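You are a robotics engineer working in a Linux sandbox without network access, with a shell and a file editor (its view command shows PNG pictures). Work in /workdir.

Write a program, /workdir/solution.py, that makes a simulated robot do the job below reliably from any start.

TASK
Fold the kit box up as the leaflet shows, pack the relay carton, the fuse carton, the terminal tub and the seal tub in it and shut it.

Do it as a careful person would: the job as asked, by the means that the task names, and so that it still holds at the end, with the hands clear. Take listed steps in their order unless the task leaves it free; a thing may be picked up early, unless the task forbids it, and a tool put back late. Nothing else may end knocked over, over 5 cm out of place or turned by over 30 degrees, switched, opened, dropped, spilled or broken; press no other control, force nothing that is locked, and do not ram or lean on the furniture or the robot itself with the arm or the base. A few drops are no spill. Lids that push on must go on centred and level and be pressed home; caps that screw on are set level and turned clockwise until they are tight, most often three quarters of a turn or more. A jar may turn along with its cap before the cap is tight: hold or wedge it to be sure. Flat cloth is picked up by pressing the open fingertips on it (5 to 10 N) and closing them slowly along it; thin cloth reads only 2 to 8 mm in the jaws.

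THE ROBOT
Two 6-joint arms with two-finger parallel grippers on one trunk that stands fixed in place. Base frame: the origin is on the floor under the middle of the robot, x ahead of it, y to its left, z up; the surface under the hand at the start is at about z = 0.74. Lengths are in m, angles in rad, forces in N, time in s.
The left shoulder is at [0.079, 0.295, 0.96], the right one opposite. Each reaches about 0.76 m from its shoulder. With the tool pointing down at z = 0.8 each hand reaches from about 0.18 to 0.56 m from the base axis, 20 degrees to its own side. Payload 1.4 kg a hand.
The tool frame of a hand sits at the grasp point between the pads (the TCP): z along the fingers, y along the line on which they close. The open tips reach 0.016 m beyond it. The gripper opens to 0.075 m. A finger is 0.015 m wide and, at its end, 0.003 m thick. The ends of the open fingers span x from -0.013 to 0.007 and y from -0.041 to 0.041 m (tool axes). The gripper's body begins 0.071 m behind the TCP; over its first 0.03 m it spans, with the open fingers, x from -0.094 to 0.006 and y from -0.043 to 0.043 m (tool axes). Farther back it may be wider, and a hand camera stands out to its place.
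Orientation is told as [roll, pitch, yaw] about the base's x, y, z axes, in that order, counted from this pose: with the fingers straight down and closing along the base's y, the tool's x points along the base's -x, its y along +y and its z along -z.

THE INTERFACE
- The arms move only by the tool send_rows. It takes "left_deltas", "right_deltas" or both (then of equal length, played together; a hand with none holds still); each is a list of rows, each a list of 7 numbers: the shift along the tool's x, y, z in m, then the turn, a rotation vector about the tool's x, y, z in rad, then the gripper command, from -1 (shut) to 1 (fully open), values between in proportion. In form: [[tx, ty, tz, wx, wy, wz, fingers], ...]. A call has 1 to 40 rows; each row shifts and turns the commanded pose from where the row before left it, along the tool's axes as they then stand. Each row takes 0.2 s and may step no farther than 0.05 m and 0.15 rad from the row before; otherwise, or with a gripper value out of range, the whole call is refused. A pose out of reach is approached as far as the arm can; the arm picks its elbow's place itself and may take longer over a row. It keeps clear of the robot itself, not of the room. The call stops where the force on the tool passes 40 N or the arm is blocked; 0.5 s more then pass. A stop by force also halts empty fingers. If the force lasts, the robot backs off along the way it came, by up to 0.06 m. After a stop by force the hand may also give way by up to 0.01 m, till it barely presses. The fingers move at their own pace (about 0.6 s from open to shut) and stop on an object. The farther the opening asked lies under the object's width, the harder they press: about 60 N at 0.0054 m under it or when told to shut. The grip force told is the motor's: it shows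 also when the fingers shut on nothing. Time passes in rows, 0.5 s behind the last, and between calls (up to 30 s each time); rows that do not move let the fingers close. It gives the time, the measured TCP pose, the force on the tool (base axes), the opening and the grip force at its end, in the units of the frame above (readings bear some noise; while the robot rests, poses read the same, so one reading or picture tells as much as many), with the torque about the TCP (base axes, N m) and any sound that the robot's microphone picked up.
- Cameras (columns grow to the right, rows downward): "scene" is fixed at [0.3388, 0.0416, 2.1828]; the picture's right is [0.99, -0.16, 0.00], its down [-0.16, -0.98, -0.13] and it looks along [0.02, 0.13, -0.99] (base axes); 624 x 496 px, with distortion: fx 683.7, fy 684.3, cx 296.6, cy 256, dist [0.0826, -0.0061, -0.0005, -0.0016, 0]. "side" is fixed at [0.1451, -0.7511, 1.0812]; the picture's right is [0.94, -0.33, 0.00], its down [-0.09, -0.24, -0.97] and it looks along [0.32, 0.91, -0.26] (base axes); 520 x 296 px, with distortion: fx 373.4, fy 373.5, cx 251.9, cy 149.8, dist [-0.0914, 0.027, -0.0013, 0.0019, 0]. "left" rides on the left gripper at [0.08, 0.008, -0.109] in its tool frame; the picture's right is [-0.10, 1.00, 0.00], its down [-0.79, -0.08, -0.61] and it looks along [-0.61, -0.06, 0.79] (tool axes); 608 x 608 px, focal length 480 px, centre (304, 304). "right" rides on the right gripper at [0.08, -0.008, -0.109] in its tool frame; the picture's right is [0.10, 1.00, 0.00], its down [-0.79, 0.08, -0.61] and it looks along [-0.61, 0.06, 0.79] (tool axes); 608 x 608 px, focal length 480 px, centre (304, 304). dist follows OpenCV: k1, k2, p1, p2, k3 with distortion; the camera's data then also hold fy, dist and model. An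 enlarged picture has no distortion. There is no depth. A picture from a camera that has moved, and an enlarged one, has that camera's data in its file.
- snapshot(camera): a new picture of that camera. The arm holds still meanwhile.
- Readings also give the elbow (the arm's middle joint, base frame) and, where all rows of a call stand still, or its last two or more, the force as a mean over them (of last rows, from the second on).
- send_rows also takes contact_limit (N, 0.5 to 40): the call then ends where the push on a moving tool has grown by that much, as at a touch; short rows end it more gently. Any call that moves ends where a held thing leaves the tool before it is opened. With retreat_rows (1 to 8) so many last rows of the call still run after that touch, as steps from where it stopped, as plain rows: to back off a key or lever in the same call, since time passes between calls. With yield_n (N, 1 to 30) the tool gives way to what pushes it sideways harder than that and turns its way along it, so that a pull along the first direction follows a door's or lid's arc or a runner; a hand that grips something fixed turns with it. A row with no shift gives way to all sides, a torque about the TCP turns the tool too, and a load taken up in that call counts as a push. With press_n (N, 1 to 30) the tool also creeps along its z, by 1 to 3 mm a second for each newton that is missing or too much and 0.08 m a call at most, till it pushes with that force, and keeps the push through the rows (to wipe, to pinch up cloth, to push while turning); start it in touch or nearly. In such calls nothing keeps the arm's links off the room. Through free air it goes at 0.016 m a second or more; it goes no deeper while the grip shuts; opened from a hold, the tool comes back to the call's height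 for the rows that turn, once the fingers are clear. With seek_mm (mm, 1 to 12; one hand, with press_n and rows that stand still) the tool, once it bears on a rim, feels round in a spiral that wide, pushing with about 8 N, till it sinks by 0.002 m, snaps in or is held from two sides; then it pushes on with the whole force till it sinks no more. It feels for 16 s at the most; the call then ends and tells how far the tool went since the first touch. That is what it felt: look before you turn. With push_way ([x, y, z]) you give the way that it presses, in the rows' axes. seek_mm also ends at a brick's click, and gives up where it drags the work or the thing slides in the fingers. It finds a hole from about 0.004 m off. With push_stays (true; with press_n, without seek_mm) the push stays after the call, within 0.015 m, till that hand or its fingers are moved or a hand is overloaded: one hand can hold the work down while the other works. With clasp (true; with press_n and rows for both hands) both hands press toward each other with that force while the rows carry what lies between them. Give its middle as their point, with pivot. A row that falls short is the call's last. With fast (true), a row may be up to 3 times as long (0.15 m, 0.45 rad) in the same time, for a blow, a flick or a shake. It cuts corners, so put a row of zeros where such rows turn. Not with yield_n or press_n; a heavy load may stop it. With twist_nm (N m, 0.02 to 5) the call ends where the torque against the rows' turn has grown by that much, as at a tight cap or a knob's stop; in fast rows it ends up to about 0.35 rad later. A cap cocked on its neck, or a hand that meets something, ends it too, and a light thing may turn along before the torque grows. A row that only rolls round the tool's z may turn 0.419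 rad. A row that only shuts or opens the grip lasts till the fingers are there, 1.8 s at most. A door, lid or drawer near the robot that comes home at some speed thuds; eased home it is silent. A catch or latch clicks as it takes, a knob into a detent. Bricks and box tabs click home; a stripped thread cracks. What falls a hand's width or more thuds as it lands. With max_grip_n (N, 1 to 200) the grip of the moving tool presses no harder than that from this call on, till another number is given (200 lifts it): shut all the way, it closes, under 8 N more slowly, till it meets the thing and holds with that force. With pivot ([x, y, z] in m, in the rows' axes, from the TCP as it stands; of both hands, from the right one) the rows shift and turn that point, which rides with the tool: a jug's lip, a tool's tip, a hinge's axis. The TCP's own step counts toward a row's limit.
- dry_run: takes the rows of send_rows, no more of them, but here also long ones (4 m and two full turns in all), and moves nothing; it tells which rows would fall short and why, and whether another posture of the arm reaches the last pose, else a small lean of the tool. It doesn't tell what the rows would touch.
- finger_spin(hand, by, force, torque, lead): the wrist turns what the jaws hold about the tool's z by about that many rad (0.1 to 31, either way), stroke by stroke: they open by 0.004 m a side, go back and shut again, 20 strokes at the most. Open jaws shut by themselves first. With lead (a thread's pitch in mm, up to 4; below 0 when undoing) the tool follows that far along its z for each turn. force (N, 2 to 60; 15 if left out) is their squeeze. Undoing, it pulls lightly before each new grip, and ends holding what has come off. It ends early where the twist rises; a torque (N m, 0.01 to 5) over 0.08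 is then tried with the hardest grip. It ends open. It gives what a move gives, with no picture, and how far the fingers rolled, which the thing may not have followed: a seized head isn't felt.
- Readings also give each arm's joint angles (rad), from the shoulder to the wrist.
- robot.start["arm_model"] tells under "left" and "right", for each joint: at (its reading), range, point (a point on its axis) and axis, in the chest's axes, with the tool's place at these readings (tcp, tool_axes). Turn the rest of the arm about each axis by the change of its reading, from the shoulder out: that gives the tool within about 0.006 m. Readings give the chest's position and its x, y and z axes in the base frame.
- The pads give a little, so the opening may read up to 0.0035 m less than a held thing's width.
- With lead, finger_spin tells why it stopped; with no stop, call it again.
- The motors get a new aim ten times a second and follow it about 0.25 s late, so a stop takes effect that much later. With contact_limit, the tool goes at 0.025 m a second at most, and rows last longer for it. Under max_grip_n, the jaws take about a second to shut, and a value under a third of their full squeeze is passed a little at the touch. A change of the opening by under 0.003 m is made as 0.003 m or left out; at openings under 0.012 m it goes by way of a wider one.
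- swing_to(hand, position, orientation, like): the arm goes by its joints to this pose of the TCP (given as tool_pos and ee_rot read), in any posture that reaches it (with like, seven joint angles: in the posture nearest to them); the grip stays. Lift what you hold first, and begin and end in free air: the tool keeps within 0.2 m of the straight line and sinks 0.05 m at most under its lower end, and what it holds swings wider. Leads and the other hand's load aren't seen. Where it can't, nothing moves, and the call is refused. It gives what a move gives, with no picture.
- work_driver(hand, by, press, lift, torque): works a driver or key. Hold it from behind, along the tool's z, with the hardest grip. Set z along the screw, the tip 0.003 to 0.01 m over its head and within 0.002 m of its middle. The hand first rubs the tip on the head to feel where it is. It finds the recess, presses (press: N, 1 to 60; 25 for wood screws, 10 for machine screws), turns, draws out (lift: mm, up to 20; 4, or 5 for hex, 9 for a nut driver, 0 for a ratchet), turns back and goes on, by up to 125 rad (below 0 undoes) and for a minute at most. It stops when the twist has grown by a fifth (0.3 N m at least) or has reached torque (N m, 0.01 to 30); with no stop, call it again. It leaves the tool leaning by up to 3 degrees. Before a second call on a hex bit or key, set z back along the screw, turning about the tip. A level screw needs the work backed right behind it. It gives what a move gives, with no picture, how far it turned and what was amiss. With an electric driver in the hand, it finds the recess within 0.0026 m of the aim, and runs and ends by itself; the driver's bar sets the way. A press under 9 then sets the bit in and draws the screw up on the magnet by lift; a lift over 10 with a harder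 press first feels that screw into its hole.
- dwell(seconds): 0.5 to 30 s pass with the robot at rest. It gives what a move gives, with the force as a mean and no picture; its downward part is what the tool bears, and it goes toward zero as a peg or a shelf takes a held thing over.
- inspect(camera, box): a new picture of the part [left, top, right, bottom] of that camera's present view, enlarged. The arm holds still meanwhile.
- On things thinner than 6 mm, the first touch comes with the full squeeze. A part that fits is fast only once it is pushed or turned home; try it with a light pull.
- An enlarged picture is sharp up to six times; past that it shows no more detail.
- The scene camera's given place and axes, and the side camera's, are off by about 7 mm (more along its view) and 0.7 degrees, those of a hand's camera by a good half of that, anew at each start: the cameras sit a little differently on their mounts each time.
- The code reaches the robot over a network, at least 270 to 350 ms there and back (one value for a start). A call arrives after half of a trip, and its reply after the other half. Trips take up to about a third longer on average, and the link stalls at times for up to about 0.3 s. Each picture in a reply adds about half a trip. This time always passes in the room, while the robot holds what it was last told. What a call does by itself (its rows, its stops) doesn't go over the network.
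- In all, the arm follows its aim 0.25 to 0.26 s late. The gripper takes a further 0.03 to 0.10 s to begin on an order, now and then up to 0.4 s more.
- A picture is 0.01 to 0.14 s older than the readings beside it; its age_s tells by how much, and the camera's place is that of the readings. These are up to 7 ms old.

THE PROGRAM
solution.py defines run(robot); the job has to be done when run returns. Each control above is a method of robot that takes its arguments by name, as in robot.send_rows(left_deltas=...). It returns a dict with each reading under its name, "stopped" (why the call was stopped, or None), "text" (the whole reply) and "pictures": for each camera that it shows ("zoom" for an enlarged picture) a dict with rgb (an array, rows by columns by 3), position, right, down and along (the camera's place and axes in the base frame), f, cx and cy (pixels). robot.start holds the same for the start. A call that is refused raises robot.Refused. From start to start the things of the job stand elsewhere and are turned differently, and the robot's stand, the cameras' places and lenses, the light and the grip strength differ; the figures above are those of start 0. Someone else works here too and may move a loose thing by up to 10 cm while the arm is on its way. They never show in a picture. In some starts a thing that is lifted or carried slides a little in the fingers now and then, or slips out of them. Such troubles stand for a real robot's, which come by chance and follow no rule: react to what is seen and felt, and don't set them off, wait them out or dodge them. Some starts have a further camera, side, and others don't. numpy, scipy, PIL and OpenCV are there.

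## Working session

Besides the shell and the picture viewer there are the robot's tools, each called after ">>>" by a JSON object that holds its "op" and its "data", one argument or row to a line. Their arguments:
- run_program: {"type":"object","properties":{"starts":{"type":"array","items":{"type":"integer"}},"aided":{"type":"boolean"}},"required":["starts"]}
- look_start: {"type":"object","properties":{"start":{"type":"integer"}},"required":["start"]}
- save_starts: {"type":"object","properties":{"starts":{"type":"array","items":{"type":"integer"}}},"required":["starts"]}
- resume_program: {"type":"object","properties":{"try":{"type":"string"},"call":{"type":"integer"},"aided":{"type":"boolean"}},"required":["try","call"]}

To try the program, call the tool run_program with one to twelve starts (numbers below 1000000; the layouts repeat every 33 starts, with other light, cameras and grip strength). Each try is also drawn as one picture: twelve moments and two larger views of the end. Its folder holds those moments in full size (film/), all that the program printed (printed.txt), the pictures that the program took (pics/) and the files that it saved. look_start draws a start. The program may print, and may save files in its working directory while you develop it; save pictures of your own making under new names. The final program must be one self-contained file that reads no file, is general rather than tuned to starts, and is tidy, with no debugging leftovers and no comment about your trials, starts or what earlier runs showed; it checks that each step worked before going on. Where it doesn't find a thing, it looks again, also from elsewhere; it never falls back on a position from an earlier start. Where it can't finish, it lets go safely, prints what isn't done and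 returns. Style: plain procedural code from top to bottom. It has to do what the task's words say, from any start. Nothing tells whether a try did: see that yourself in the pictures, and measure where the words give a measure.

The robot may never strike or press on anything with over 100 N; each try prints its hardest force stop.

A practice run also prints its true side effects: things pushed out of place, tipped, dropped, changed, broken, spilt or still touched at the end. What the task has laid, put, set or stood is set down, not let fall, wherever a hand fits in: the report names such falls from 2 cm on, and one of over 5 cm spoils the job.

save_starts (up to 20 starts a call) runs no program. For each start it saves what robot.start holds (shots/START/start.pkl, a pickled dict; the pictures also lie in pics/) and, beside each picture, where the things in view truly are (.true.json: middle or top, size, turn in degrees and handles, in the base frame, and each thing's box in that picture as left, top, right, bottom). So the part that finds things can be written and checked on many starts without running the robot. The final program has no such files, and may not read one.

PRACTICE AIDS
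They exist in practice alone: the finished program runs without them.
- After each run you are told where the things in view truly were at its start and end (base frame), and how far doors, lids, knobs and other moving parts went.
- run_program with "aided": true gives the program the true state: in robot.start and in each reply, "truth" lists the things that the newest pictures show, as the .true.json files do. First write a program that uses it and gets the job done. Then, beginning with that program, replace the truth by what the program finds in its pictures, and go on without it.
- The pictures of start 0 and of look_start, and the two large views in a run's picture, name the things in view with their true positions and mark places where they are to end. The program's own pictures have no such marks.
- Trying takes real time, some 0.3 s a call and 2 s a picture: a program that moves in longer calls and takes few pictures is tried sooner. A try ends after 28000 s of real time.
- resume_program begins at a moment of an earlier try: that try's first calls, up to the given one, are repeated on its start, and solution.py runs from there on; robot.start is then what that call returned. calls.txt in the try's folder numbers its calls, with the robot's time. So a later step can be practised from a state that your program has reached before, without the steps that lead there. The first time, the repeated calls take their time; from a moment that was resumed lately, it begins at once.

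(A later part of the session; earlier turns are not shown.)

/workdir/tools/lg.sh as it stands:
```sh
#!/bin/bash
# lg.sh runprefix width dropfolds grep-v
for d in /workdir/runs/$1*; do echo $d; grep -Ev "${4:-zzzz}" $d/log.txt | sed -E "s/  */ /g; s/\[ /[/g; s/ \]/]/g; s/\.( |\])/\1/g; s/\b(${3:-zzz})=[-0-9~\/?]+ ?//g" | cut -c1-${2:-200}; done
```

```bash
cd /workdir; tools/lg.sh 064_start0 230 'rbe|lbe' 'lift_hand|stand_by|travel' | awk '/STAGE make_ready/,0' | head -120 | cut -c1-210
```

```text
[144] STAGE make_ready | (440 -1 742 y-88 t0)
[144] CHECKPOINT make_ready call 144 clock 268.6 real 243
[144] BEGIN raising the right wall | (440 -1 742 y-88 t0) t269 real 243
[145] hold_floor L[-33.2 -4.2 16.7] e[0.8 -4.2 -1.3] F[0 0 1] w0 | (440 -1 742 y-88 t0)
[146] look left True fit 0.88 n393 r5 c0 [-1.5 0.9 -0.8] box [441.7 -5.8] -87.4 (440 -1 742 y-88 t0) 
[147] hold_floor L[-37.2 -4.2 0.5] e[-3.2 -4.2 -2.5] F[-2 -2 24] w0 | (440 -1 741 y-88 t0)
[148] prise_side R[119 -3.9 10.9] e[-0.1 -3.9 -0] F[1 0 2] w36 | (440 -1 741 y-88 t0)
[149] look right True fit 0.89 n382 r7 c0 [-0.7 0.8 1.8] box [441.6 -5.8] -87.4 (440 -1 741 y-88 t0) 
[150] prise_side R[106.7 -2.8 3.3] e[-4.4 -2.8 1.4] F[15 -4 5] w37 | (440 -1 741 y-88 t0)
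[151] prise_side R[106.3 -2.5 8.6] e[-4.8 -2.5 -8.3] F[13 -1 -3] w37 | rside=7 (440 -1 741 y-88 t0)
[152] prise_side R[105.9 -3.6 12.5] e[-5.2 -3.6 -7.4] F[11 2 -5] w37 | rside=12 (440 -1 741 y-88 t0)
[153] prise_side R[105 -3.4 16] e[-6.1 -3.4 -6.9] F[13 0 -4] w37 | rside=17 (440 -1 741 y-88 t0)
[154] prise_side R[103.1 -3.5 21.6] e[-8 -3.5 -4.3] F[11 4 -1] w37 | rside=25 (440 -1 741 y-88 t0)
[155] prise_side R[99 -4 29.7] e[-12.1 -4 0.8] F[11 -1 0] w37 | rside=38 (440 -1 741 y-87 t0)
[156] prise_side R[121.7 -2.2 9.5] e[-2.4 -2.2 -1.4] F[0 0 1] w36 | rside=14 (440 -1 741 y-87 t0)
[157] push_side R[105.7 0.8 9.3] e[-7 0.8 1.7] F[7 -1 5] w36 | rside=16 (440 -1 741 y-87 t0)
[158] push_side R[43.2 -2.5 24.6] e[2.5 -2.5 3.7] F[6 -4 10] w36 | rside=139 rfe=-9 (440 -1 741 y-87 t0)
[159] wait | rside=145 rfe=-26 (440 -1 741 y-87 t0) t322 real 314
[160] push_side R[90.3 -1.4 72.5] e[-0.3 -1.4 -2.2] F[-1 3 -1] w36 | rside=86 rfe=-11 (440 -1 741 y-87 t0)
[165] look scene True fit 0.91 n668 r20 c15 box [442.6 -5.4] -87.2 (440 -1 742 y-87 t0) rside=87/86 rfe=-12/-11 
[165] BEGIN raising the left wall | rside=86 rfe=-11 (440 -1 742 y-87 t0) t333 real 327
[166] hold_floor R[36 -3.9 17.8] e[2 -3.9 -0.2] F[0 1 0] w0 | rside=86 rfe=-11 (440 -1 742 y-87 t0)
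[167] look right True fit 0.88 n611 r5 c0 [0 -0 1.4] box [442.7 -5.2] -87.2 (440 -1 742 y-87 t0) rside=86/86 rfe=-12/-11 
[168] hold_floor R[37.8 -4.3 2.4] e[3.8 -4.3 -0.6] F[1 0 25] w0 | rside=86 rfe=-11 (440 -1 741 y-87 t0)
[169] prise_side L[-120.5 -3.5 9.8] e[-1.4 -3.5 -1.1] F[1 2 2] w36 | rside=86 rfe=-11 (440 -1 741 y-87 t0)
[170] look left True fit 0.92 n359 r6 c0 [0.6 -0.1 0.4] box [442.8 -5.1] -87.2 (440 -1 741 y-87 t0) rside=86/86 rfe=-12/-11 
[171] prise_side L[-106 -3.7 3.6] e[5.1 -3.7 1.7] F[-16 -3 5] w37 | rside=86 rfe=-11 (440 -1 741 y-87 t0)
[172] prise_side L[-105.2 -3.9 9.8] e[5.9 -3.9 -7] F[-13 1 -4] w37 | rside=86 lside=8 rfe=-11 (440 -1 741 y-87 t0)
[173] prise_side L[-104.8 -3.3 12.3] e[6.3 -3.3 -7.6] F[-13 0 -4] w37 | rside=86 lside=11 rfe=-11 (440 -1 741 y-87 t0)
[174] prise_side L[-104.1 -3.1 16] e[7 -3.1 -6.8] F[-13 0 -4] w37 | rside=86 lside=16 rfe=-11 (440 -1 741 y-87 t0)
[175] prise_side L[-103 -3.2 19.3] e[8.1 -3.2 -6.5] F[-14 1 -4] w37 | rside=86 lside=21 rfe=-11 (440 -1 741 y-88 t0)
[176] prise_side L[-101.3 -3.1 24] e[9.8 -3.1 -4.9] F[-12 -1 -2] w37 | rside=86 lside=28 rfe=-11 (440 -1 741 y-88 t0)
[177] prise_side L[-123.6 -4.8 9.8] e[0.5 -4.8 -1.1] F[-1 -6 1] w36 | rside=86 lside=9 rfe=-11 (440 -1 741 y-88 t0)
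[178] push_side L[-108.4 2.7 10.3] e[4.3 2.7 2.7] F[-9 -3 3] w36 | rside=86 lside=9 rfe=-11 (440 -1 741 y-88 t0)
[179] push_side L[-40.4 2 25.4] e[0.4 2 4.5] F[-9 -6 10] w36 | rside=86 lside=140 rfe=-11 lfe=-11 (440 -1 741 y-88 t0)
[180] wait | rside=86 lside=146 rfe=-11 lfe=-27 (440 -1 741 y-88 t0) t388 real 403
[181] push_side L[-91.3 -2.3 70.2] e[-0.7 -2.3 -4.4] F[1 -2 -1] w36 | rside=86 lside=87 rfe=-11 lfe=-12 (440 -1 741 y-88 t0)
[186] look scene True fit 0.89 n670 r20 c0 box [443.8 -5.2] -87.4 (440 -1 742 y-88 t0) rside=86/86 lside=86/87 rfe=-12/-11 lfe=-13/-12 
[186] BEGIN turning the left ears in | rside=86 lside=87 rfe=-11 lfe=-12 (440 -1 742 y-88 t0) t399 real 417
[187] hold_floor R[34.1 -1.8 17.7] e[0.1 -1.8 -0.3] F[0 1 1] w0 | rside=86 lside=87 rfe=-11 lfe=-12 (440 -1 742 y-88 t0)
[188] look right True fit 0.85 n632 r5 c0 [0.4 -0.7 0.5] box [443.8 -4.7] -87.4 (440 -1 742 y-88 t0) rside=86/86 lside=87/87 rfe=-12/-11 lfe=-13/-12 
[189] hold_floor R[36.2 -3 2.7] e[2.2 -3 -0.3] F[1 -2 20] w0 | rside=86 lside=87 rfe=-11 lfe=-12 (440 -1 741 y-88 t0)
[190] turn_ear L[-110.6 90.6 23.1] e[0 -2.7 1.1] F[-1 0 1] w0 | rside=86 lside=87 rfe=-11 (440 -1 741 y-88 t0)
[191] look left True fit 0.94 n212 r6 c0 [0.9 -0.2 0.2] box [443.8 -4.6] -87.4 (440 -1 741 y-88 t0) rside=86/86 lside=87/87 rfe=-12/-11 lfe=-13/? 
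[192] turn_ear L[-66.4 60.8 25.7] e[-7.2 17.3 3.7] F[1 6 -1] w0 | rside=86 lside=90 rfe=-11 (440 -1 741 y-87 t0)
[193] wait | rside=86 lside=88 rfe=-11 (440 -1 741 y-87 t0) t424 real 453
[194] turn_ear L[-58.7 80 75.3] e[0.5 -2.8 -4.7] F[1 -1 -2] w0 | rside=86 lside=87 rfe=-11 (440 -1 741 y-87 t0)
[195] turn_ear L[-112.3 -94 20.9] e[-1.6 -0.7 -1.1] F[0 1 2] w0 | rside=86 lside=87 rfe=-11 lfe=-12 (440 -1 741 y-87 t0)
[196] look left True fit 0.86 n241 r6 c0 [-0.1 0.3 -1] box [444.1 -4.4] -87.4 (440 -1 741 y-87 t0) rside=86/86 lside=87/87 rfe=-12/-11 lfe=-13/-12 
[197] turn_ear L[-60.8 -49.1 24.1] e[-1.6 -5.6 2.1] F[-1 -6 2] w0 | rside=86 lside=89 rfe=-11 lfe=143 (440 -1 741 y-87 t0)
[198] wait | rside=86 lside=89 rfe=-11 lfe=144 (440 -1 741 y-87 t0) t450 real 492
[199] turn_ear L[-60 -85.9 76.8] e[-0.8 -3.1 -3.2] F[0 0 -2] w0 | rside=86 lside=86 rfe=-11 lfe=86 (440 -1 741 y-87 t0)
[203] turn_ears R[70.9 -2.2 98.2] e[0.9 -2.2 -1.8] F[-3 5 0] w75 | rside=86 lside=86 rfe=-11 lfe=86 (440 -1 742 y-87 t0)
[204] look right True fit 0.89 n584 r6 c0 [0.5 0.2 0.4] box [444.2 -3.8] -87.4 (440 -1 742 y-87 t0) rside=86/86 lside=87/86 rfe=-12/-11 lfe=82/86 
[209] look scene True fit 0.89 n648 r19 c0 box [444.7 -2.9] -87.3 (440 -1 742 y-87 t0) rside=86/86 lside=86/86 rfe=-12/-11 lfe=82/86 
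[209] BEGIN turning the right ears in | rside=86 lside=86 rfe=-11 lfe=86 (440 -1 742 y-87 t0) t476 real 520
[210] hold_floor L[-35 -3.7 16.6] e[-1 -3.7 -1.4] F[-1 -1 1] w0 | rside=86 lside=86 rfe=-11 lfe=86 (440 -1 742 y-87 t0)
[211] look left True fit 0.87 n448 r5 c0 [-1.2 -0.2 0.1] box [444.7 -3.5] -87.3 (440 -1 742 y-87 t0) rside=86/86 lside=86/86 rfe=-12/-11 lfe=82/86 
[212] hold_floor L[-38.3 -5.5 1.9] e[-4.3 -5.5 -1.1] F[-1 2 20] w0 | rside=86 lside=86 rfe=-11 lfe=86 (440 -1 741 y-87 t0)
[213] turn_ear R[112.4 88.8 21.8] e[1.8 -4.5 -0.2] F[2 -5 2] w0 | rside=86 lside=86 lfe=86 (440 -1 741 y-87 t0)
[214] look right True fit 0.90 n239 r6 c0 [-0.7 0.7 1.1] box [444.6 -3.4] -87.3 (440 -1 741 y-87 t0) rside=86/86 lside=86/86 rfe=-12/? lfe=82/86 
[215] turn_ear R[69.4 62.8 25.4] e[10.2 19.2 3.4] F[0 7 0] w0 | rside=89 lside=86 lfe=86 (440 -1 741 y-87 t0)
[216] wait | rside=87 lside=86 lfe=86 (440 -1 741 y-88 t0) t502 real 556
[217] turn_ear R[61 79.7 72.2] e[1.8 -3.1 -7.8] F[0 0 -2] w0 | rside=86 lside=86 lfe=86 (440 -1 741 y-88 t0)
[218] turn_ear R[112.6 -99.2 20.2] e[2 -5.9 -1.8] F[0 0 2] w0 | rside=86 lside=86 rfe=-11 lfe=86 (440 -1 741 y-88 t0)
[219] look right True fit 0.93 n252 r6 c0 [-0.9 1.7 0.9] box [445 -3.4] -87.3 (440 -1 741 y-88 t0) rside=86/86 lside=86/86 rfe=-12/-11 lfe=87/86 
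[220] turn_ear R[61.4 -45.3 24.1] e[2.2 -1.7 2.1] F[1 -3 2] w0 | rside=86 lside=86 rfe=145 lfe=86 (440 -1 741 y-88 t0)
[221] wait | rside=86 lside=86 rfe=146 lfe=86 (441 -1 741 y-88 t0) t527 real 598
[222] turn_ear R[61.8 -84.4 78.9] e[2.6 -1.6 -1.1] F[0 0 -2] w0 | rside=82 lside=86 rfe=88 lfe=86 (441 -1 741 y-88 t0)
[226] turn_ears L[-68.4 -3.2 98] e[1.6 -3.2 -2] F[3 3 0] w75 | rside=82 lside=86 rfe=88 lfe=86 (441 -1 742 y-88 t0)
[227] look left True fit 0.79 n564 r5 c0 [-1.1 1.1 -0.2] box [444.6 -2.5] -87.3 (441 -1 742 y-88 t0) rside=86/82 lside=86/86 rfe=82/88 lfe=87/86 
[232] look scene True fit 0.81 n630 r18 c0 box [445 -2.7] -87.4 (441 -1 742 y-88 t0) rside=86/82 lside=86/86 rfe=82/88 lfe=87/86 
[232] STAGE fold_sides | rside=82 lside=86 rfe=88 lfe=86 (441 -1 742 y-88 t0)
[232] CHECKPOINT fold_sides call 232 clock 552.6 real 627
[232] BEGIN rolling the front wall | rside=82 lside=86 rfe=88 lfe=86 (441 -1 742 y-88 t0) t553 real 627
[233] hold_floor R[34.4 11.6 18.6] e[1.4 -2.4 0.6] F[0 1 2] w0 | rside=82 lside=86 rfe=88 lfe=86 (441 -1 742 y-88 t0)
[234] look right True fit 0.84 n326 r5 c0 [0.1 1.7 0.2] box [445.1 -2.9] -87.4 (441 -1 742 y-88 t0) rside=86/82 lside=86/86 rfe=82/88 lfe=87/86 
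[235] hold_floor R[36.5 10.2 4.1] e[3.5 -3.8 1.1] F[0 0 22] w0 | rside=82 lside=86 rfe=88 lfe=86 (441 -1 741 y-88 t0)
[236] prise_front L[-15.8 -157.2 10] e[-3.5 -5 -1.5] F[-1 -2 0] w25 | rside=82 lside=86 rfe=88 lfe=86 (441 -1 741 y-88 t0)
[237] look left True fit 0.88 n276 r5 c0 [0.2 0.7 0.3] box [444.9 -2.8] -87.4 (441 -1 741 y-88 t0) rside=86/82 lside=86/86 rfe=83/88 lfe=87/86 
[238] prise_front L[-15.9 -140.9 3.6] e[-3.7 3.3 0.1] F[-2 -10 4] w26 | rside=82 lside=86 rfe=88 lfe=86 (441 -1 741 y-88 t0)
[239] prise_front L[-16 -138.3 22.3] e[-3.7 3.9 0.8] F[-2 -9 -2] w26 | rside=82 lside=86 rfe=88 lfe=86 front=6 top=6 inner=5 (441 -1 741 y-88 t0)
[240] prise_front L[-15.4 -159.1 7.4] e[-3.1 -3 -1.1] F[2 2 -1] w25 | rside=82 lside=86 rfe=88 lfe=86 front=1 top=1 inner=1 (441 -1 741 y-88 t0)
[241] prise_front L[-13.9 -142.6 7.1] e[-1.3 2.5 0.6] F[-4 -9 6] w25 | rside=82 lside=86 rfe=88 lfe=86 (441 -1 741 y-88 t0)
[242] prise_front L[-3.3 -84.9 85.9] e[9.4 22.2 19.4] F[1 0 -1] w25 | rside=82 lside=86 rfe=88 lfe=86 (442 -1 741 y-88 t0)
[243] prise_front L[-15.2 -161.3 24.1] e[-2.6 -2.1 -2.4] F[0 0 2] w25 | rside=82 lside=86 rfe=88 lfe=86 (442 -1 741 y-88 t0)
[244] roll_front L[-46.4 -82.5 6] e[-17.4 -22.2 -13] F[-2 2 3] w17 | rside=82 lside=83 rfe=88 lfe=63 (442 -1 741 y-88 t0)
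[246] lock_front L[-38.3 -65.6 10.5] e[-8.3 -5.6 -6.5] F[0 4 -3] w2 | rside=82 lside=79 rfe=87 lfe=89 (439 -1 741 y-86 t0)
[247] lock_front L[-39.1 -65.9 9.6] e[-9.1 -5.9 -7.4] F[-1 -4 0] w2 | rside=82 lside=79 rfe=87 lfe=89 (439 -1 741 y-86 t0)
[248] lock_front R[53.8 -67.3 52.5] e[1.8 -5.3 -3.5] F[2 -3 0] w0 | rside=82 lside=79 rfe=87 lfe=88 (440 -2 742 y-86 t0)
[250] settle R[51.7 -60.9 56.3] e[-0.3 1.1 0.3] F[0 -1 -2] w0 | rside=82 lside=79 rfe=87 lfe=88 (440 -2 742 y-86 t0)
[251] lock_front R[52.3 -65.5 39.3] e[0.3 -3.5 -7.7] F[-1 0 7] w0 | rside=92 lside=78 rfe=84 lfe=88 (441 -3 742 y-86 t0)
[253] lock_front R[53 -65.7 37.8] e[1 -3.7 -8.2] F[-3 -2 13] w0 | rside=92 lside=78 rfe=84 lfe=86 (442 -4 742 y-85 t0)
[254] lock_front R[50.6 -66.7 40.1] e[-1.4 -4.7 -5.9] F[-1 -1 2] w0 | rside=92 lside=78 rfe=84 lfe=86 (442 -4 742 y-85 t0)
[255] lock_front R[52.3 -66.1 37.1] e[0.3 -4.1 -8.9] F[-2 -3 18] w0 | rside=92 lside=78 rfe=84 lfe=86 (442 -4 742 y-85 t0)
[256] lock_front R[50.9 -65.4 55.5] e[-1.1 -3.4 -1.5] F[0 0 -2] w0 | rside=87 lside=78 rfe=84 lfe=86 (442 -4 742 y-85 t0)
[258] lock_front L[-34.1 -66.3 13.4] e[-4.1 -6.3 -3.6] F[1 3 -2] w2 | rside=87 lside=78 rfe=84 lfe=87 (442 -2 743 y-84 t1)
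[259] lock_front L[-30.2 -63.3 15.2] e[-0.2 -3.3 -1.8] F[-1 -3 2] w2 | rside=87 lside=78 rfe=84 lfe=85 (447 -5 743 y-83 t1)
[260] lock_front R[55.3 -65.2 36.9] e[3.3 -3.2 -10.1] F[-2 -2 7] w0 | rside=92 lside=77 rfe=85 lfe=86 (448 -5 743 y-83 t1)
[262] lock_front R[56.8 -65.2 35.4] e[4.8 -3.2 -10.6] F[-2 1 14] w0 | rside=92 lside=77 rfe=85 lfe=86 (448 -6 742 y-83 t0)
[263] lock_front R[55.5 -67.9 37.1] e[3.5 -5.9 -8.9] F[-1 -1 1] w0 | rside=92 lside=77 rfe=83 lfe=86 (448 -6 742 y-83 t0)
[264] lock_front R[58 -66.4 35.3] e[6 -4.4 -10.7] F[0 -4 17] w0 | rside=92 lside=77 rfe=83 lfe=86 (448 -7 742 y-83 t0)
[265] lock_front R[56.1 -62.8 55.6] e[4.1 -0.8 -1.4] F[-1 1 -2] w0 | rside=87 lside=77 rfe=81 lfe=86 (448 -7 742 y-83 t0)
[267] lock_front L[-31.1 -63.2 15.4] e[-1.1 -3.2 -1.6] F[1 4 -1] w2 | rside=87 lside=77 rfe=81 lfe=86 front=2 (447 -4 743 y-82 t2)
[268] lock_front L[-30.8 -62 17.6] e[-0.8 -2 0.6] F[-2 -4 2] w2 | rside=87 lside=77 rfe=81 lfe=84 front=1 back=1 (450 -5 743 y-82 t1)
[269] lock_front R[58.3 -66.2 34.1] e[6.3 -4.2 -12.9] F[-1 0 6] w0 | rside=92 lside=76 rfe=78 lfe=85 (452 -6 743 y-82 t1)
[271] lock_front R[59.6 -66 32.9] e[7.6 -4 -13.1] F[0 -1 13] w0 | rside=92 lside=76 rfe=78 lfe=85 (452 -7 742 y-82 t0)
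[272] lock_front R[58.4 -71.3 34.5] e[6.4 -9.3 -11.5] F[1 -3 -1] w0 | rside=87 lside=76 rfe=78 lfe=85 (452 -7 742 y-82 t0)
[273] lock_front R[61 -67 29.3] e[9 -5 -16.7] F[0 -1 15] w0 | rside=92 lside=76 rfe=81 lfe=85 (453 -9 742 y-81 t0)
[274] lock_front R[53.6 -64.4 53.6] e[1.6 -2.4 -3.4] F[1 -3 0] w0 | rside=87 lside=76 rfe=80 lfe=85 (453 -9 742 y-81 t0)
[276] lock_front L[-30 -63.3 69.6] e[-0 -0.3 -0.4] F[1 2 -1] w30 R[94.1 -61.3 85.1] e[4.1 0.7 0.1] F[0 5 -2] w0 | rside=87 lside=76 rfe=80 lfe=85 (453 -9 742 y-81 t0)
[281] look scene True fit 0.88 n627 r40 c0 box [456.2 -10.4] -81.1 (453 -9 742 y-81 t0) rside=87/87 lside=76/76 rfe=83/80 lfe=87/85 front=3/0 top=-9/0 inner=24/0
[281] BEGIN rolling the front wall | rside=87 lside=76 rfe=80 lfe=85 (453 -9 742 y-81 t0) t664 real 786
[282] hold_floor R[35.1 12.5 18.5] e[2.1 -1.5 0.5] F[0 -1 1] w0 | rside=87 lside=76 rfe=80 lfe=85 (453 -9 742 y-81 t0)
[283] look right True fit 0.89 n298 r5 c0 [0.2 -0 -0.4] box [456.4 -10.4] -81.1 (453 -9 742 y-81 t0) rside=87/87 lside=76/76 rfe=83/80 lfe=86/85 top=-7/0 inner=23/0
[284] hold_floor R[36.4 11.1 3.6] e[3.4 -2.9 0.6] F[2 -7 24] w0 | rside=87 lside=76 rfe=80 lfe=85 (453 -9 741 y-81 t0)
[285] prise_front L[-16.8 -157.2 8.7] e[-4.5 -5 -2.8] F[-1 -1 2] w24 | rside=87 lside=76 rfe=80 lfe=85 (453 -9 741 y-81 t0)
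[286] look left True fit 0.84 n285 r5 c0 [1.4 0.1 0.5] box [456.9 -10.6] -81.1 (453 -9 741 y-81 t0) rside=87/87 lside=76/76 rfe=87/80 lfe=86/85 top=-14/0 inner=18/0
[287] prise_front L[-15.2 -139.8 4.1] e[-2.9 4.3 0.6] F[-4 -10 6] w25 | rside=87 lside=76 rfe=80 lfe=85 (454 -9 741 y-81 t0)
[288] TEXT ['left hand out of reach, approached as far as the arm can: row 4 (row 4: the arm would meet the other arm; short by 0.005 m and 0.0 rad)']
```

```bash
cd /workdir; for s in 2 3 26; do tools/lg.sh 064_start$s 230 'rbe|lbe|rside|lside' 'lift_hand|stand_by|travel|hold_floor' | awk '/STAGE fold_sides/,/STAGE close_front/' | head -36 | cut -c1-170; done; grep -h "prise_front\|TEXT\|BEGIN" runs/064_start0/log.txt | tail -22 | sed -E "s/  */ /g; s/(r|l)(side|fe|be)=[-0-9]+ //g" | cut -c1-150
```

```text
[231] STAGE fold_sides | rfe=84 lfe=84 (442 0 742 y-90 t0)
[231] CHECKPOINT fold_sides call 231 clock 627.8 real 744
[231] BEGIN rolling the front wall | rfe=84 lfe=84 (442 0 742 y-90 t0) t628 real 744
[233] look right True fit 0.81 n331 r5 c0 [-2.9 0.1 2.1] box [448.7 -3.8] -90.0 (442 0 742 y-90 t0) rfe=82/84 lfe=86/84 
[235] prise_front L[-14.1 -155.6 11.1] e[-1.8 -3.4 -0.5] F[1 0 1] w25 | rfe=84 lfe=84 (442 0 741 y-90 t0)
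[236] look left True fit 0.80 n325 r5 c0 [0.5 0.4 0.1] box [448.4 -3.9] -90.0 (442 0 741 y-90 t0) rfe=84/84 lfe=86/84 
[237] prise_front L[-14.9 -140.9 3.1] e[-2.7 3.3 -0.5] F[-3 -12 4] w26 | rfe=84 lfe=84 front=2 top=-2 inner=-3 (442 0 741 y-90 t0)
[238] prise_front L[-15.4 -138.6 23.2] e[-3.1 3.5 1.6] F[-1 -10 -1] w23 | rfe=84 lfe=84 front=7 top=6 inner=6 (443 0 741 y-91 t0)
[239] prise_front L[-14.6 -156.3 8.6] e[-2.4 -0.1 0] F[2 2 -2] w23 | rfe=84 lfe=84 top=1 inner=1 (443 0 741 y-91 t0)
[240] prise_front L[-14.5 -143.5 5.3] e[-1.8 1.6 -1.2] F[-3 -7 3] w23 | rfe=84 lfe=84 (443 0 741 y-91 t0)
[241] prise_front L[-11.2 -95.6 78.4] e[1.5 11.5 11.9] F[-2 -3 -3] w23 | rfe=84 lfe=84 front=54 top=9 inner=8 (443 0 741 y-91 t0)
[242] prise_front L[-13.4 -158.9 27.7] e[-0.7 0.3 1.2] F[0 1 3] w23 | rfe=84 lfe=84 front=19 (443 0 741 y-91 t0)
[243] roll_front L[-24.2 -55.8 45.4] e[4.8 4.5 26.4] F[-5 1 16] w18 | rfe=90 lfe=91 front=91 top=89 inner=8 (443 0 741 y-91 t0)
[245] lock_front L[-21.8 -54.8 45.8] e[8.2 5.2 28.8] F[-2 0 12] w0 | rfe=93 lfe=93 front=91 top=94 inner=4 (443 0 741 y-91 t0)
[246] lock_front L[-21.7 -54.6 45.8] e[8.3 5.4 28.8] F[-5 -7 13] w0 | rfe=93 lfe=93 front=91 top=95 inner=4 (443 -1 741 y-91 t0)
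[247] lock_front R[56.1 -64.8 52.8] e[4.1 -2.8 -3.2] F[1 0 1] w0 | rfe=93 lfe=93 front=91 top=96 inner=4 (443 -1 741 y-91 t0)
[249] settle R[51.7 -62.3 56] e[-0.3 -0.3 0] F[0 -1 -3] w0 | rfe=93 lfe=93 front=91 top=96 inner=4 (443 -1 741 y-91 t0)
[250] lock_front R[57.3 -66.9 37.1] e[5.3 -4.9 -9.9] F[0 0 8] w0 | rfe=92 lfe=93 front=91 top=96 inner=4 (444 -1 741 y-91 t0)
[252] lock_front R[57.8 -67 35.8] e[5.8 -5 -10.2] F[1 -1 16] w0 | rfe=91 lfe=91 front=91 top=96 inner=4 (443 -1 741 y-91 t0)
[253] lock_front R[55.6 -67.3 38.5] e[3.6 -5.3 -7.5] F[1 -1 4] w0 | rfe=90 lfe=91 front=91 top=96 inner=4 (444 -1 741 y-91 t0)
[254] lock_front R[58.2 -66.5 35.5] e[6.2 -4.5 -10.5] F[1 -1 18] w0 | rfe=90 lfe=91 front=91 top=96 inner=4 (444 -1 741 y-91 t0)
[255] lock_front R[54.1 -62.2 53.9] e[2.1 -0.2 -3.1] F[0 -1 -3] w0 | rfe=90 lfe=90 front=91 top=96 inner=4 (444 -1 741 y-91 t0)
[257] lock_front L[-17.5 -52.3 45.2] e[12.5 7.7 28.2] F[-2 0 9] w0 | rfe=90 lfe=90 front=91 top=96 inner=5 (444 -1 741 y-91 t0)
[258] lock_front L[-15.4 -49 44.5] e[14.6 11 27.5] F[-3 -5 11] w0 | rfe=90 lfe=90 front=91 top=98 inner=8 (444 -1 741 y-91 t0)
[259] lock_front R[57.2 -64.8 37.2] e[5.2 -2.8 -9.8] F[-2 1 7] w0 | rfe=90 lfe=90 front=91 top=97 inner=9 (444 -1 741 y-91 t0)
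[261] lock_front R[57.9 -65.1 35.9] e[5.9 -3.1 -10.1] F[-1 0 16] w0 | rfe=90 lfe=90 front=91 top=96 inner=8 (444 -1 742 y-91 t0)
[262] lock_front R[55.8 -65.2 38.4] e[3.8 -3.2 -7.6] F[-1 -1 4] w0 | rfe=90 lfe=90 front=91 top=96 inner=8 (444 -1 741 y-91 t0)
[263] lock_front R[58.3 -65 35.1] e[6.3 -3 -10.9] F[-1 0 18] w0 | rfe=90 lfe=90 front=91 top=96 inner=8 (444 -1 741 y-91 t0)
[264] lock_front R[55.7 -63.3 53.9] e[3.7 -1.3 -3.1] F[-1 1 -2] w0 | rfe=90 lfe=90 front=91 top=97 inner=8 (444 -1 741 y-91 t0)
[266] lock_front L[-15.2 -42.7 41.4] e[14.8 17.3 24.4] F[0 3 7] w0 | rfe=90 lfe=90 front=91 top=98 inner=13 (444 -1 741 y-91 t0)
[267] lock_front L[-15.2 -42.3 41.3] e[14.8 17.7 24.3] F[-2 -3 8] w0 | rfe=90 lfe=90 front=91 top=98 inner=12 (444 -1 741 y-91 t0)
[268] lock_front R[59.9 -63.7 37.3] e[7.9 -1.7 -9.7] F[-1 0 10] w0 | rfe=90 lfe=90 front=91 top=97 inner=14 (444 -1 741 y-91 t0)
[270] lock_front R[60.3 -63.9 36.2] e[8.3 -1.9 -9.8] F[0 0 16] w0 | rfe=90 lfe=90 front=91 top=96 inner=11 (443 -1 742 y-91 t0)
[271] lock_front R[58.2 -64.3 38.5] e[6.2 -2.3 -7.5] F[1 -1 3] w0 | rfe=90 lfe=90 front=91 top=97 inner=11 (443 -1 741 y-91 t0)
[272] lock_front R[60.6 -64.3 35.5] e[8.6 -2.3 -10.5] F[0 -3 19] w0 | rfe=90 lfe=90 front=91 top=97 inner=11 (443 -1 742 y-91 t0)
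[273] lock_front R[55.9 -60 52.5] e[3.9 2 -4.5] F[0 1 -2] w0 | rfe=90 lfe=90 front=91 top=97 inner=11 (443 -1 741 y-91 t0)
[231] STAGE fold_sides | rfe=88 lfe=85 (438 -11 742 y-90 t0)
[231] CHECKPOINT fold_sides call 231 clock 540.1 real 623
[231] BEGIN rolling the front wall | rfe=88 lfe=85 (438 -11 742 y-90 t0) t540 real 623
[233] look right True fit 0.84 n330 r5 c0 [0.9 0.2 -0.8] box [439.2 -7.5] -90.3 (438 -11 742 y-90 t0) rfe=86/88 lfe=86/85 
[235] prise_front L[-14 -153.9 10.7] e[-1.7 -1.8 -0.9] F[1 0 2] w25 | rfe=88 lfe=85 (438 -11 741 y-90 t0)
[236] look left True fit 0.88 n313 r5 c0 [2.2 1.2 -0] box [438.8 -7.2] -90.3 (438 -11 741 y-90 t0) rfe=87/88 lfe=86/85 
[237] prise_front L[-18.8 -140.4 4] e[-6.6 3.8 0.4] F[-3 -12 6] w26 | rfe=88 lfe=85 (438 -11 741 y-90 t0)
[238] prise_front L[-19.6 -137.4 22.5] e[-7.3 4.8 1] F[-1 -9 -2] w24 | rfe=88 lfe=85 front=6 top=6 inner=6 (439 -11 741 y-90 t0)
[239] prise_front L[-14.8 -155.7 8.2] e[-2.5 0.4 -0.4] F[2 2 -1] w23 | rfe=88 lfe=85 front=1 top=1 inner=1 (439 -11 741 y-90 t0)
[240] prise_front L[-18.7 -142.4 6.5] e[-6.1 2.7 -0] F[-2 -9 6] w23 | rfe=88 lfe=85 top=1 inner=1 (439 -11 741 y-90 t0)
[241] prise_front L[-14 -95 76.3] e[-1.3 12.1 9.8] F[-1 -3 -2] w23 | rfe=88 lfe=85 front=54 top=9 inner=8 (439 -11 741 y-90 t0)
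[242] prise_front L[-14.1 -157.9 26.9] e[-1.5 1.2 0.4] F[0 1 2] w23 | rfe=88 lfe=85 front=19 (439 -11 741 y-90 t0)
[243] STOPPED stopped in row 37 (left hand): the held thing left the tool; the commanded pose is now the measured one
[243] TEXT ['stopped in row 37 (left hand): the held thing left the tool; the commanded pose is now the measured one']
[244] STOPPED stopped in row 3 (left hand): the held thing left the tool; the commanded pose is now the measured one
[244] TEXT ['stopped in row 3 (left hand): the held thing left the tool; the commanded pose is now the measured one']
[245] roll_front L[-23.1 -54.7 20.8] e[5.9 5.5 1.8] F[-2 -1 2] w18 | rfe=89 lfe=89 front=88 top=76 inner=87 (443 -13 741 y-90 t0)
[247] lock_front L[-24.3 -57.2 20.8] e[5.7 2.8 3.8] F[5 7 -1] w9 | rfe=90 lfe=90 front=90 top=67 inner=113 (443 -13 741 y-90 t0)
[248] lock_front L[-24.3 -56.8 20.4] e[5.7 3.2 3.4] F[0 -2 2] w9 | rfe=90 lfe=90 front=90 top=70 inner=110 (443 -13 741 y-90 t0)
[249] lock_front R[54.4 -63.8 47.7] e[2.4 -1.8 -8.3] F[0 4 4] w0 | rfe=90 lfe=90 front=90 top=70 inner=110 (443 -13 742 y-90 t0)
[251] settle R[52.7 -65.7 52.2] e[0.7 -3.7 -3.8] F[0 0 -1] w0 | rfe=90 lfe=90 front=90 top=70 inner=110 (443 -13 742 y-90 t0)
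[252] lock_front R[55 -65.4 45.2] e[3 -3.4 -1.8] F[-1 1 13] w0 | rfe=90 lfe=90 front=90 top=70 inner=110 (443 -13 742 y-90 t0)
[254] lock_front R[55.5 -65.9 42.9] e[3.5 -3.9 -3.1] F[-1 0 21] w0 | rfe=90 lfe=90 front=89 top=77 inner=92 (443 -13 741 y-90 t0)
[255] lock_front R[54.1 -65 45.9] e[2.1 -3 -0.1] F[-1 0 9] w0 | rfe=90 lfe=90 front=89 top=76 inner=92 (443 -13 741 y-90 t0)
[256] lock_front R[55.9 -65.6 42] e[3.9 -3.6 -4] F[0 -1 23] w0 | rfe=90 lfe=90 front=89 top=76 inner=92 (443 -13 741 y-90 t0)
[257] lock_front R[56.3 -63.6 48.2] e[4.3 -1.6 -8.8] F[0 0 -1] w0 | rfe=90 lfe=90 front=90 top=76 inner=93 (443 -13 741 y-90 t0)
[259] lock_front L[-24.6 -58.6 21.4] e[5.4 1.4 4.4] F[2 4 1] w9 | rfe=90 lfe=90 front=90 top=71 inner=109 (444 -12 745 y-89 t3)
[260] lock_front L[-24.5 -56.9 21.1] e[5.5 3.1 4.1] F[-1 -3 2] w9 | rfe=90 lfe=90 front=90 top=71 inner=109 (444 -12 742 y-90 t1)
[261] lock_front R[57.5 -63.7 45] e[5.5 -1.7 -2] F[0 -1 15] w0 | rfe=90 lfe=90 front=90 top=71 inner=109 (444 -12 742 y-89 t1)
[263] lock_front R[57.8 -63.8 43.7] e[5.8 -1.8 -2.3] F[1 0 21] w0 | rfe=90 lfe=90 front=90 top=70 inner=108 (444 -12 741 y-89 t0)
[264] lock_front R[55.5 -63.9 46.6] e[3.5 -1.9 0.6] F[3 -1 10] w0 | rfe=90 lfe=90 front=90 top=70 inner=108 (444 -12 741 y-89 t0)
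[265] lock_front R[57.8 -63.7 42.6] e[5.8 -1.7 -3.4] F[1 -1 23] w0 | rfe=90 lfe=90 front=90 top=70 inner=108 (444 -12 741 y-89 t0)
[266] lock_front R[57.2 -62.2 48.8] e[5.2 -0.2 -8.2] F[0 0 0] w0 | rfe=90 lfe=90 front=89 top=70 inner=105 (444 -12 741 y-89 t0)
[268] lock_front L[-27.5 -59.2 19.2] e[2.5 0.8 2.2] F[1 4 0] w9 | rfe=90 lfe=90 front=90 top=71 inner=109 (444 -10 745 y-88 t3)
[269] lock_front L[-27.4 -57.3 19.5] e[2.6 2.7 2.5] F[-2 -2 2] w9 | rfe=90 lfe=90 front=90 top=71 inner=109 (444 -11 743 y-89 t1)
[270] lock_front R[58.5 -63.9 44.7] e[6.5 -1.9 -2.3] F[2 0 14] w0 | rfe=90 lfe=90 front=90 top=71 inner=109 (444 -11 742 y-89 t1)
[269] STAGE fold_sides | rfe=79 lfe=78 (430 -41 742 y-96 t0)
[269] CHECKPOINT fold_sides call 269 clock 612.0 real 713
[269] BEGIN rolling the front wall | rfe=79 lfe=78 (430 -41 742 y-96 t0) t612 real 713
[271] look right True fit 0.87 n267 r5 c0 [1.7 0.2 -0.7] box [434.2 -43.7] -96.4 (430 -41 742 y-96 t0) rfe=82/79 lfe=79/78 
[273] prise_front L[-13.9 -153 10.1] e[-1.6 -0.8 -1.5] F[0 -1 1] w25 | rfe=79 lfe=78 (430 -41 741 y-96 t0)
[274] look left True fit 0.81 n290 r5 c0 [0.9 0.7 0.4] box [434 -43.8] -96.3 (430 -41 741 y-96 t0) rfe=84/79 lfe=79/78 
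[275] prise_front L[-19.7 -140.2 -0.8] e[-7.4 3.9 -4.3] F[-3 -13 3] w26 | rfe=79 lfe=78 top=-4 inner=-2 (430 -41 742 y-96 t0)
[276] prise_front L[-20.8 -137.9 21] e[-8.5 4.3 -0.5] F[-2 -11 -1] w24 | rfe=79 lfe=78 front=6 top=6 inner=5 (430 -41 741 y-97 t0)
[277] prise_front L[-14.4 -155.4 8.7] e[-2.1 0.8 0.2] F[0 0 0] w23 | rfe=79 lfe=78 front=1 top=1 inner=1 (430 -41 741 y-97 t0)
[278] prise_front L[-17.9 -143 0.5] e[-5.2 2.1 -6] F[-1 -7 2] w23 | rfe=79 lfe=78 top=-3 inner=-3 (430 -41 741 y-97 t0)
[279] prise_front L[-10.2 -92.6 77.2] e[2.5 14.6 10.7] F[0 -3 -3] w23 | rfe=83 lfe=83 front=58 top=8 inner=7 (430 -41 741 y-97 t0)
[280] prise_front L[-13.8 -156 26.7] e[-1.1 3.1 0.2] F[0 1 2] w23 | rfe=79 lfe=78 front=19 (430 -41 741 y-97 t0)
[281] roll_front L[-49.3 -79.9 6.6] e[-20.3 -19.7 -12.4] F[-1 2 1] w18 | rfe=79 lfe=65 front=5 top=-1 inner=-1 (430 -41 741 y-97 t0)
[283] lock_front L[-39.8 -63.8 9.5] e[-9.8 -3.8 -7.5] F[1 6 -3] w2 | rfe=79 lfe=90 front=16 top=-1 inner=-1 (428 -41 741 y-96 t0)
[284] lock_front L[-40.4 -64.1 8.9] e[-10.4 -4.1 -8.1] F[-2 -8 0] w2 | rfe=79 lfe=90 front=16 top=-1 inner=-1 (428 -41 741 y-95 t0)
[285] lock_front R[47.3 -65.4 57.8] e[-4.7 -3.4 1.8] F[2 -1 2] w0 | rfe=79 lfe=89 front=16 top=-1 inner=-1 (430 -43 742 y-95 t0)
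[287] settle R[52.4 -61.9 55.4] e[0.4 0.1 -0.6] F[-1 0 -2] w0 | rfe=79 lfe=89 front=16 top=-1 inner=-1 (431 -43 742 y-95 t1)
[288] lock_front R[55.3 -65.3 40.6] e[3.3 -3.3 -6.4] F[-1 0 7] w0 | rfe=71 lfe=89 front=12 top=-1 inner=-1 (433 -46 742 y-95 t1)
[290] lock_front R[55.7 -72.2 36.3] e[3.7 -10.2 -9.7] F[-1 2 14] w0 | rfe=71 lfe=92 front=10 top=-1 inner=-1 (432 -47 754 y-94 t11)
[291] lock_front R[52.8 -72 39.6] e[0.8 -10 -6.4] F[-1 -1 2] w0 | rfe=71 lfe=87 front=11 top=-1 inner=-1 back=-1 (432 -47 749 y-94 t6)
[292] lock_front R[55.4 -74.4 34.7] e[3.4 -12.4 -11.3] F[-2 -1 17] w0 | rfe=70 lfe=90 front=9 top=-1 inner=-1 back=-1 (432 -47 752 y-94 t9)
[293] lock_front R[47.9 -64.7 56.2] e[-4.1 -2.7 -0.8] F[-1 -1 -3] w0 | rfe=70 lfe=83 front=16 top=-1 inner=-1 (433 -47 742 y-94 t0)
[295] lock_front L[-32.6 -62.1 13.1] e[-2.6 -2.1 -3.9] F[1 4 -1] w2 | rfe=70 lfe=88 front=16 top=-1 inner=-1 (434 -46 744 y-93 t2)
[296] lock_front L[-29.8 -59.9 17.5] e[0.2 0.1 0.5] F[-1 -4 0] w2 | rfe=70 lfe=86 front=16 top=-1 inner=-1 (438 -49 745 y-92 t1)
[297] lock_front R[53 -69.9 36.8] e[1 -7.9 -10.2] F[-3 0 6] w0 | rfe=69 lfe=86 front=13 top=-1 inner=-1 (438 -49 744 y-92 t2)
[299] lock_front R[58.9 -74.1 30.5] e[6.9 -12.1 -15.5] F[-2 -1 12] w0 | rfe=68 lfe=89 front=10 top=-1 inner=-1 (438 -54 754 y-91 t11)
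[300] lock_front R[55 -74.2 35] e[3 -12.2 -11] F[-1 1 1] w0 | rfe=68 lfe=81 front=11 top=-1 inner=-1 back=-1 (439 -54 745 y-91 t3)
[301] lock_front R[60.6 -75 28.7] e[8.6 -13 -17.3] F[-3 0 15] w0 | rfe=68 lfe=84 front=8 top=-1 inner=-1 back=-1 (440 -57 750 y-91 t8)
[302] lock_front R[51.8 -63.3 57.2] e[-0.2 -1.3 0.2] F[1 0 -2] w0 | rfe=68 lfe=78 front=16 top=-1 inner=-1 (440 -57 742 y-91 t0)
[304] lock_front L[-29.7 -58.7 18.2] e[0.3 1.3 1.2] F[2 5 -1] w2 | rfe=68 lfe=85 front=16 top=-1 inner=-1 (441 -57 744 y-91 t2)
[305] lock_front L[-30.9 -59.4 19.3] e[-0.9 0.6 2.3] F[-2 -4 1] w2 | rfe=68 lfe=84 front=16 top=-1 inner=-1 (441 -55 742 y-90 t1)
[306] lock_front R[57.9 -71 34] e[5.9 -9 -13] F[-2 1 4] w0 | rfe=67 lfe=84 front=13 top=-1 inner=-1 (442 -55 742 y-90 t0)
[308] lock_front R[63.1 -72.7 27.7] e[11.1 -10.7 -18.3] F[-2 2 9] w0 | rfe=66 lfe=82 front=5 top=-1 inner=-1 (441 -59 747 y-89 t5)
[309] lock_front R[60.5 -73.4 31] e[8.5 -11.4 -15] F[-1 -2 -1] w0 | rfe=67 lfe=78 front=14 top=-1 inner=-1 (442 -59 742 y-89 t0)
[310] lock_front R[68.5 -75.8 23] e[16.5 -13.8 -23] F[0 0 12] w0 | rfe=66 lfe=82 front=6 top=-1 inner=-1 (442 -65 748 y-87 t6)
[311] lock_front R[52.1 -62 54.8] e[0.1 -0 -2.2] F[0 -2 0] w0 | rfe=66 lfe=78 front=14 top=-1 inner=-1 (443 -65 742 y-87 t0)
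[288] TEXT ['left hand out of reach, approached as far as the arm can: row 4 (row 4: the arm would meet the other arm; short by 0.005 m and 0.0 rad)']
[288] prise_front L[ -14.8 -139.4 5.4] e F[ 0 -9 -2] w25 | (454 -9 741 y-82 t0)
[289] TEXT ['left hand out of reach, approached as far as the arm can: row 1 (row 1: the arm would meet the other arm; short by 0.017 m and 0.035 rad)
[289] prise_front L[ -15.7 -136.7 5.9] e F[-1 -8 -1] w25 | (454 -9 741 y-82 t0)
[290] prise_front L[ -19. -127.9 8.2] e[-6.4 17.2 1.7] F[ -2 -14 6] w25 | (465 -9 741 y-84 t0)
[291] TEXT ['left hand out of reach, approached as far as the arm can: row 4 (row 4: the arm would meet the other arm; short by 0.011 m and 0.017 rad)
[291] prise_front L[ -19.6 -125.6 23.9] e F[ -1 -13 -1] w25 | front=4 top=7 inner=7 (465 -9 741 y-84 t0)
[292] TEXT ['left hand out of reach, approached as far as the arm can: row 1 (row 1: the arm would meet the other arm; short by 0.013 m and 0.017 rad)
[292] prise_front L[ -20.3 -123.4 24.4] e F[ -1 -13 0] w25 | front=4 top=7 inner=7 (465 -9 741 y-84 t0)
[330] BEGIN rolling the front wall | (466 -9 742 y-84 t0) t774 real 913
[334] TEXT ['left hand out of reach, approached as far as the arm can: row 20 (row 20: the arm would meet the other arm; short by 0.008 m and 0.0 rad)
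[334] prise_front L[ 3.3 -87. 89.7] e F[-5 -3 0] w25 | (466 -9 741 y-84 t0)
[336] TEXT ['left hand out of reach, approached as far as the arm can: row 1 (row 1: the arm would meet the other arm; short by 0.009 m and 0.035 rad)
[336] prise_front L[ 5.9 -90.8 86.8] e F[-3 -1 0] w25 | (466 -9 741 y-84 t0)
[337] TEXT ['left hand out of reach, approached as far as the arm can: row 1 (row 1: the arm would meet the other arm; short by 0.007 m and 0.017 rad)
[337] prise_front L[ 6. -90.7 86.9] e F[-3 -1 0] w25 | (466 -9 741 y-84 t0)
[338] TEXT ['left hand out of reach, approached as far as the arm can: row 1 (row 1: the arm would meet the other arm; short by 0.007 m and 0.017 rad)
[338] prise_front L[ 5. -88.8 87.2] e F[-2 -1 2] w25 | (466 -9 741 y-84 t0)
[339] prise_front L[ -18.8 -143.1 7.3] e[-6.2 2. 0.8] F[ -6 -11 7] w25 | (466 -9 741 y-84 t0)
[340] TEXT ['left hand out of reach, approached as far as the arm can: row 12 (row 12: the arm would meet the other arm; short by 0.004 m and 0.0 rad)
[340] prise_front L[ -4. -95.8 70.8] e F[ 0 0 -3] w25 | top=1 inner=1 (466 -9 741 y-84 t0)
[341] prise_front L[ -10.5 -155.2 34.4] e[2.2 3.9 7.9] F[0 1 2] w25 | top=1 inner=1 (466 -9 741 y-84 t0)
```

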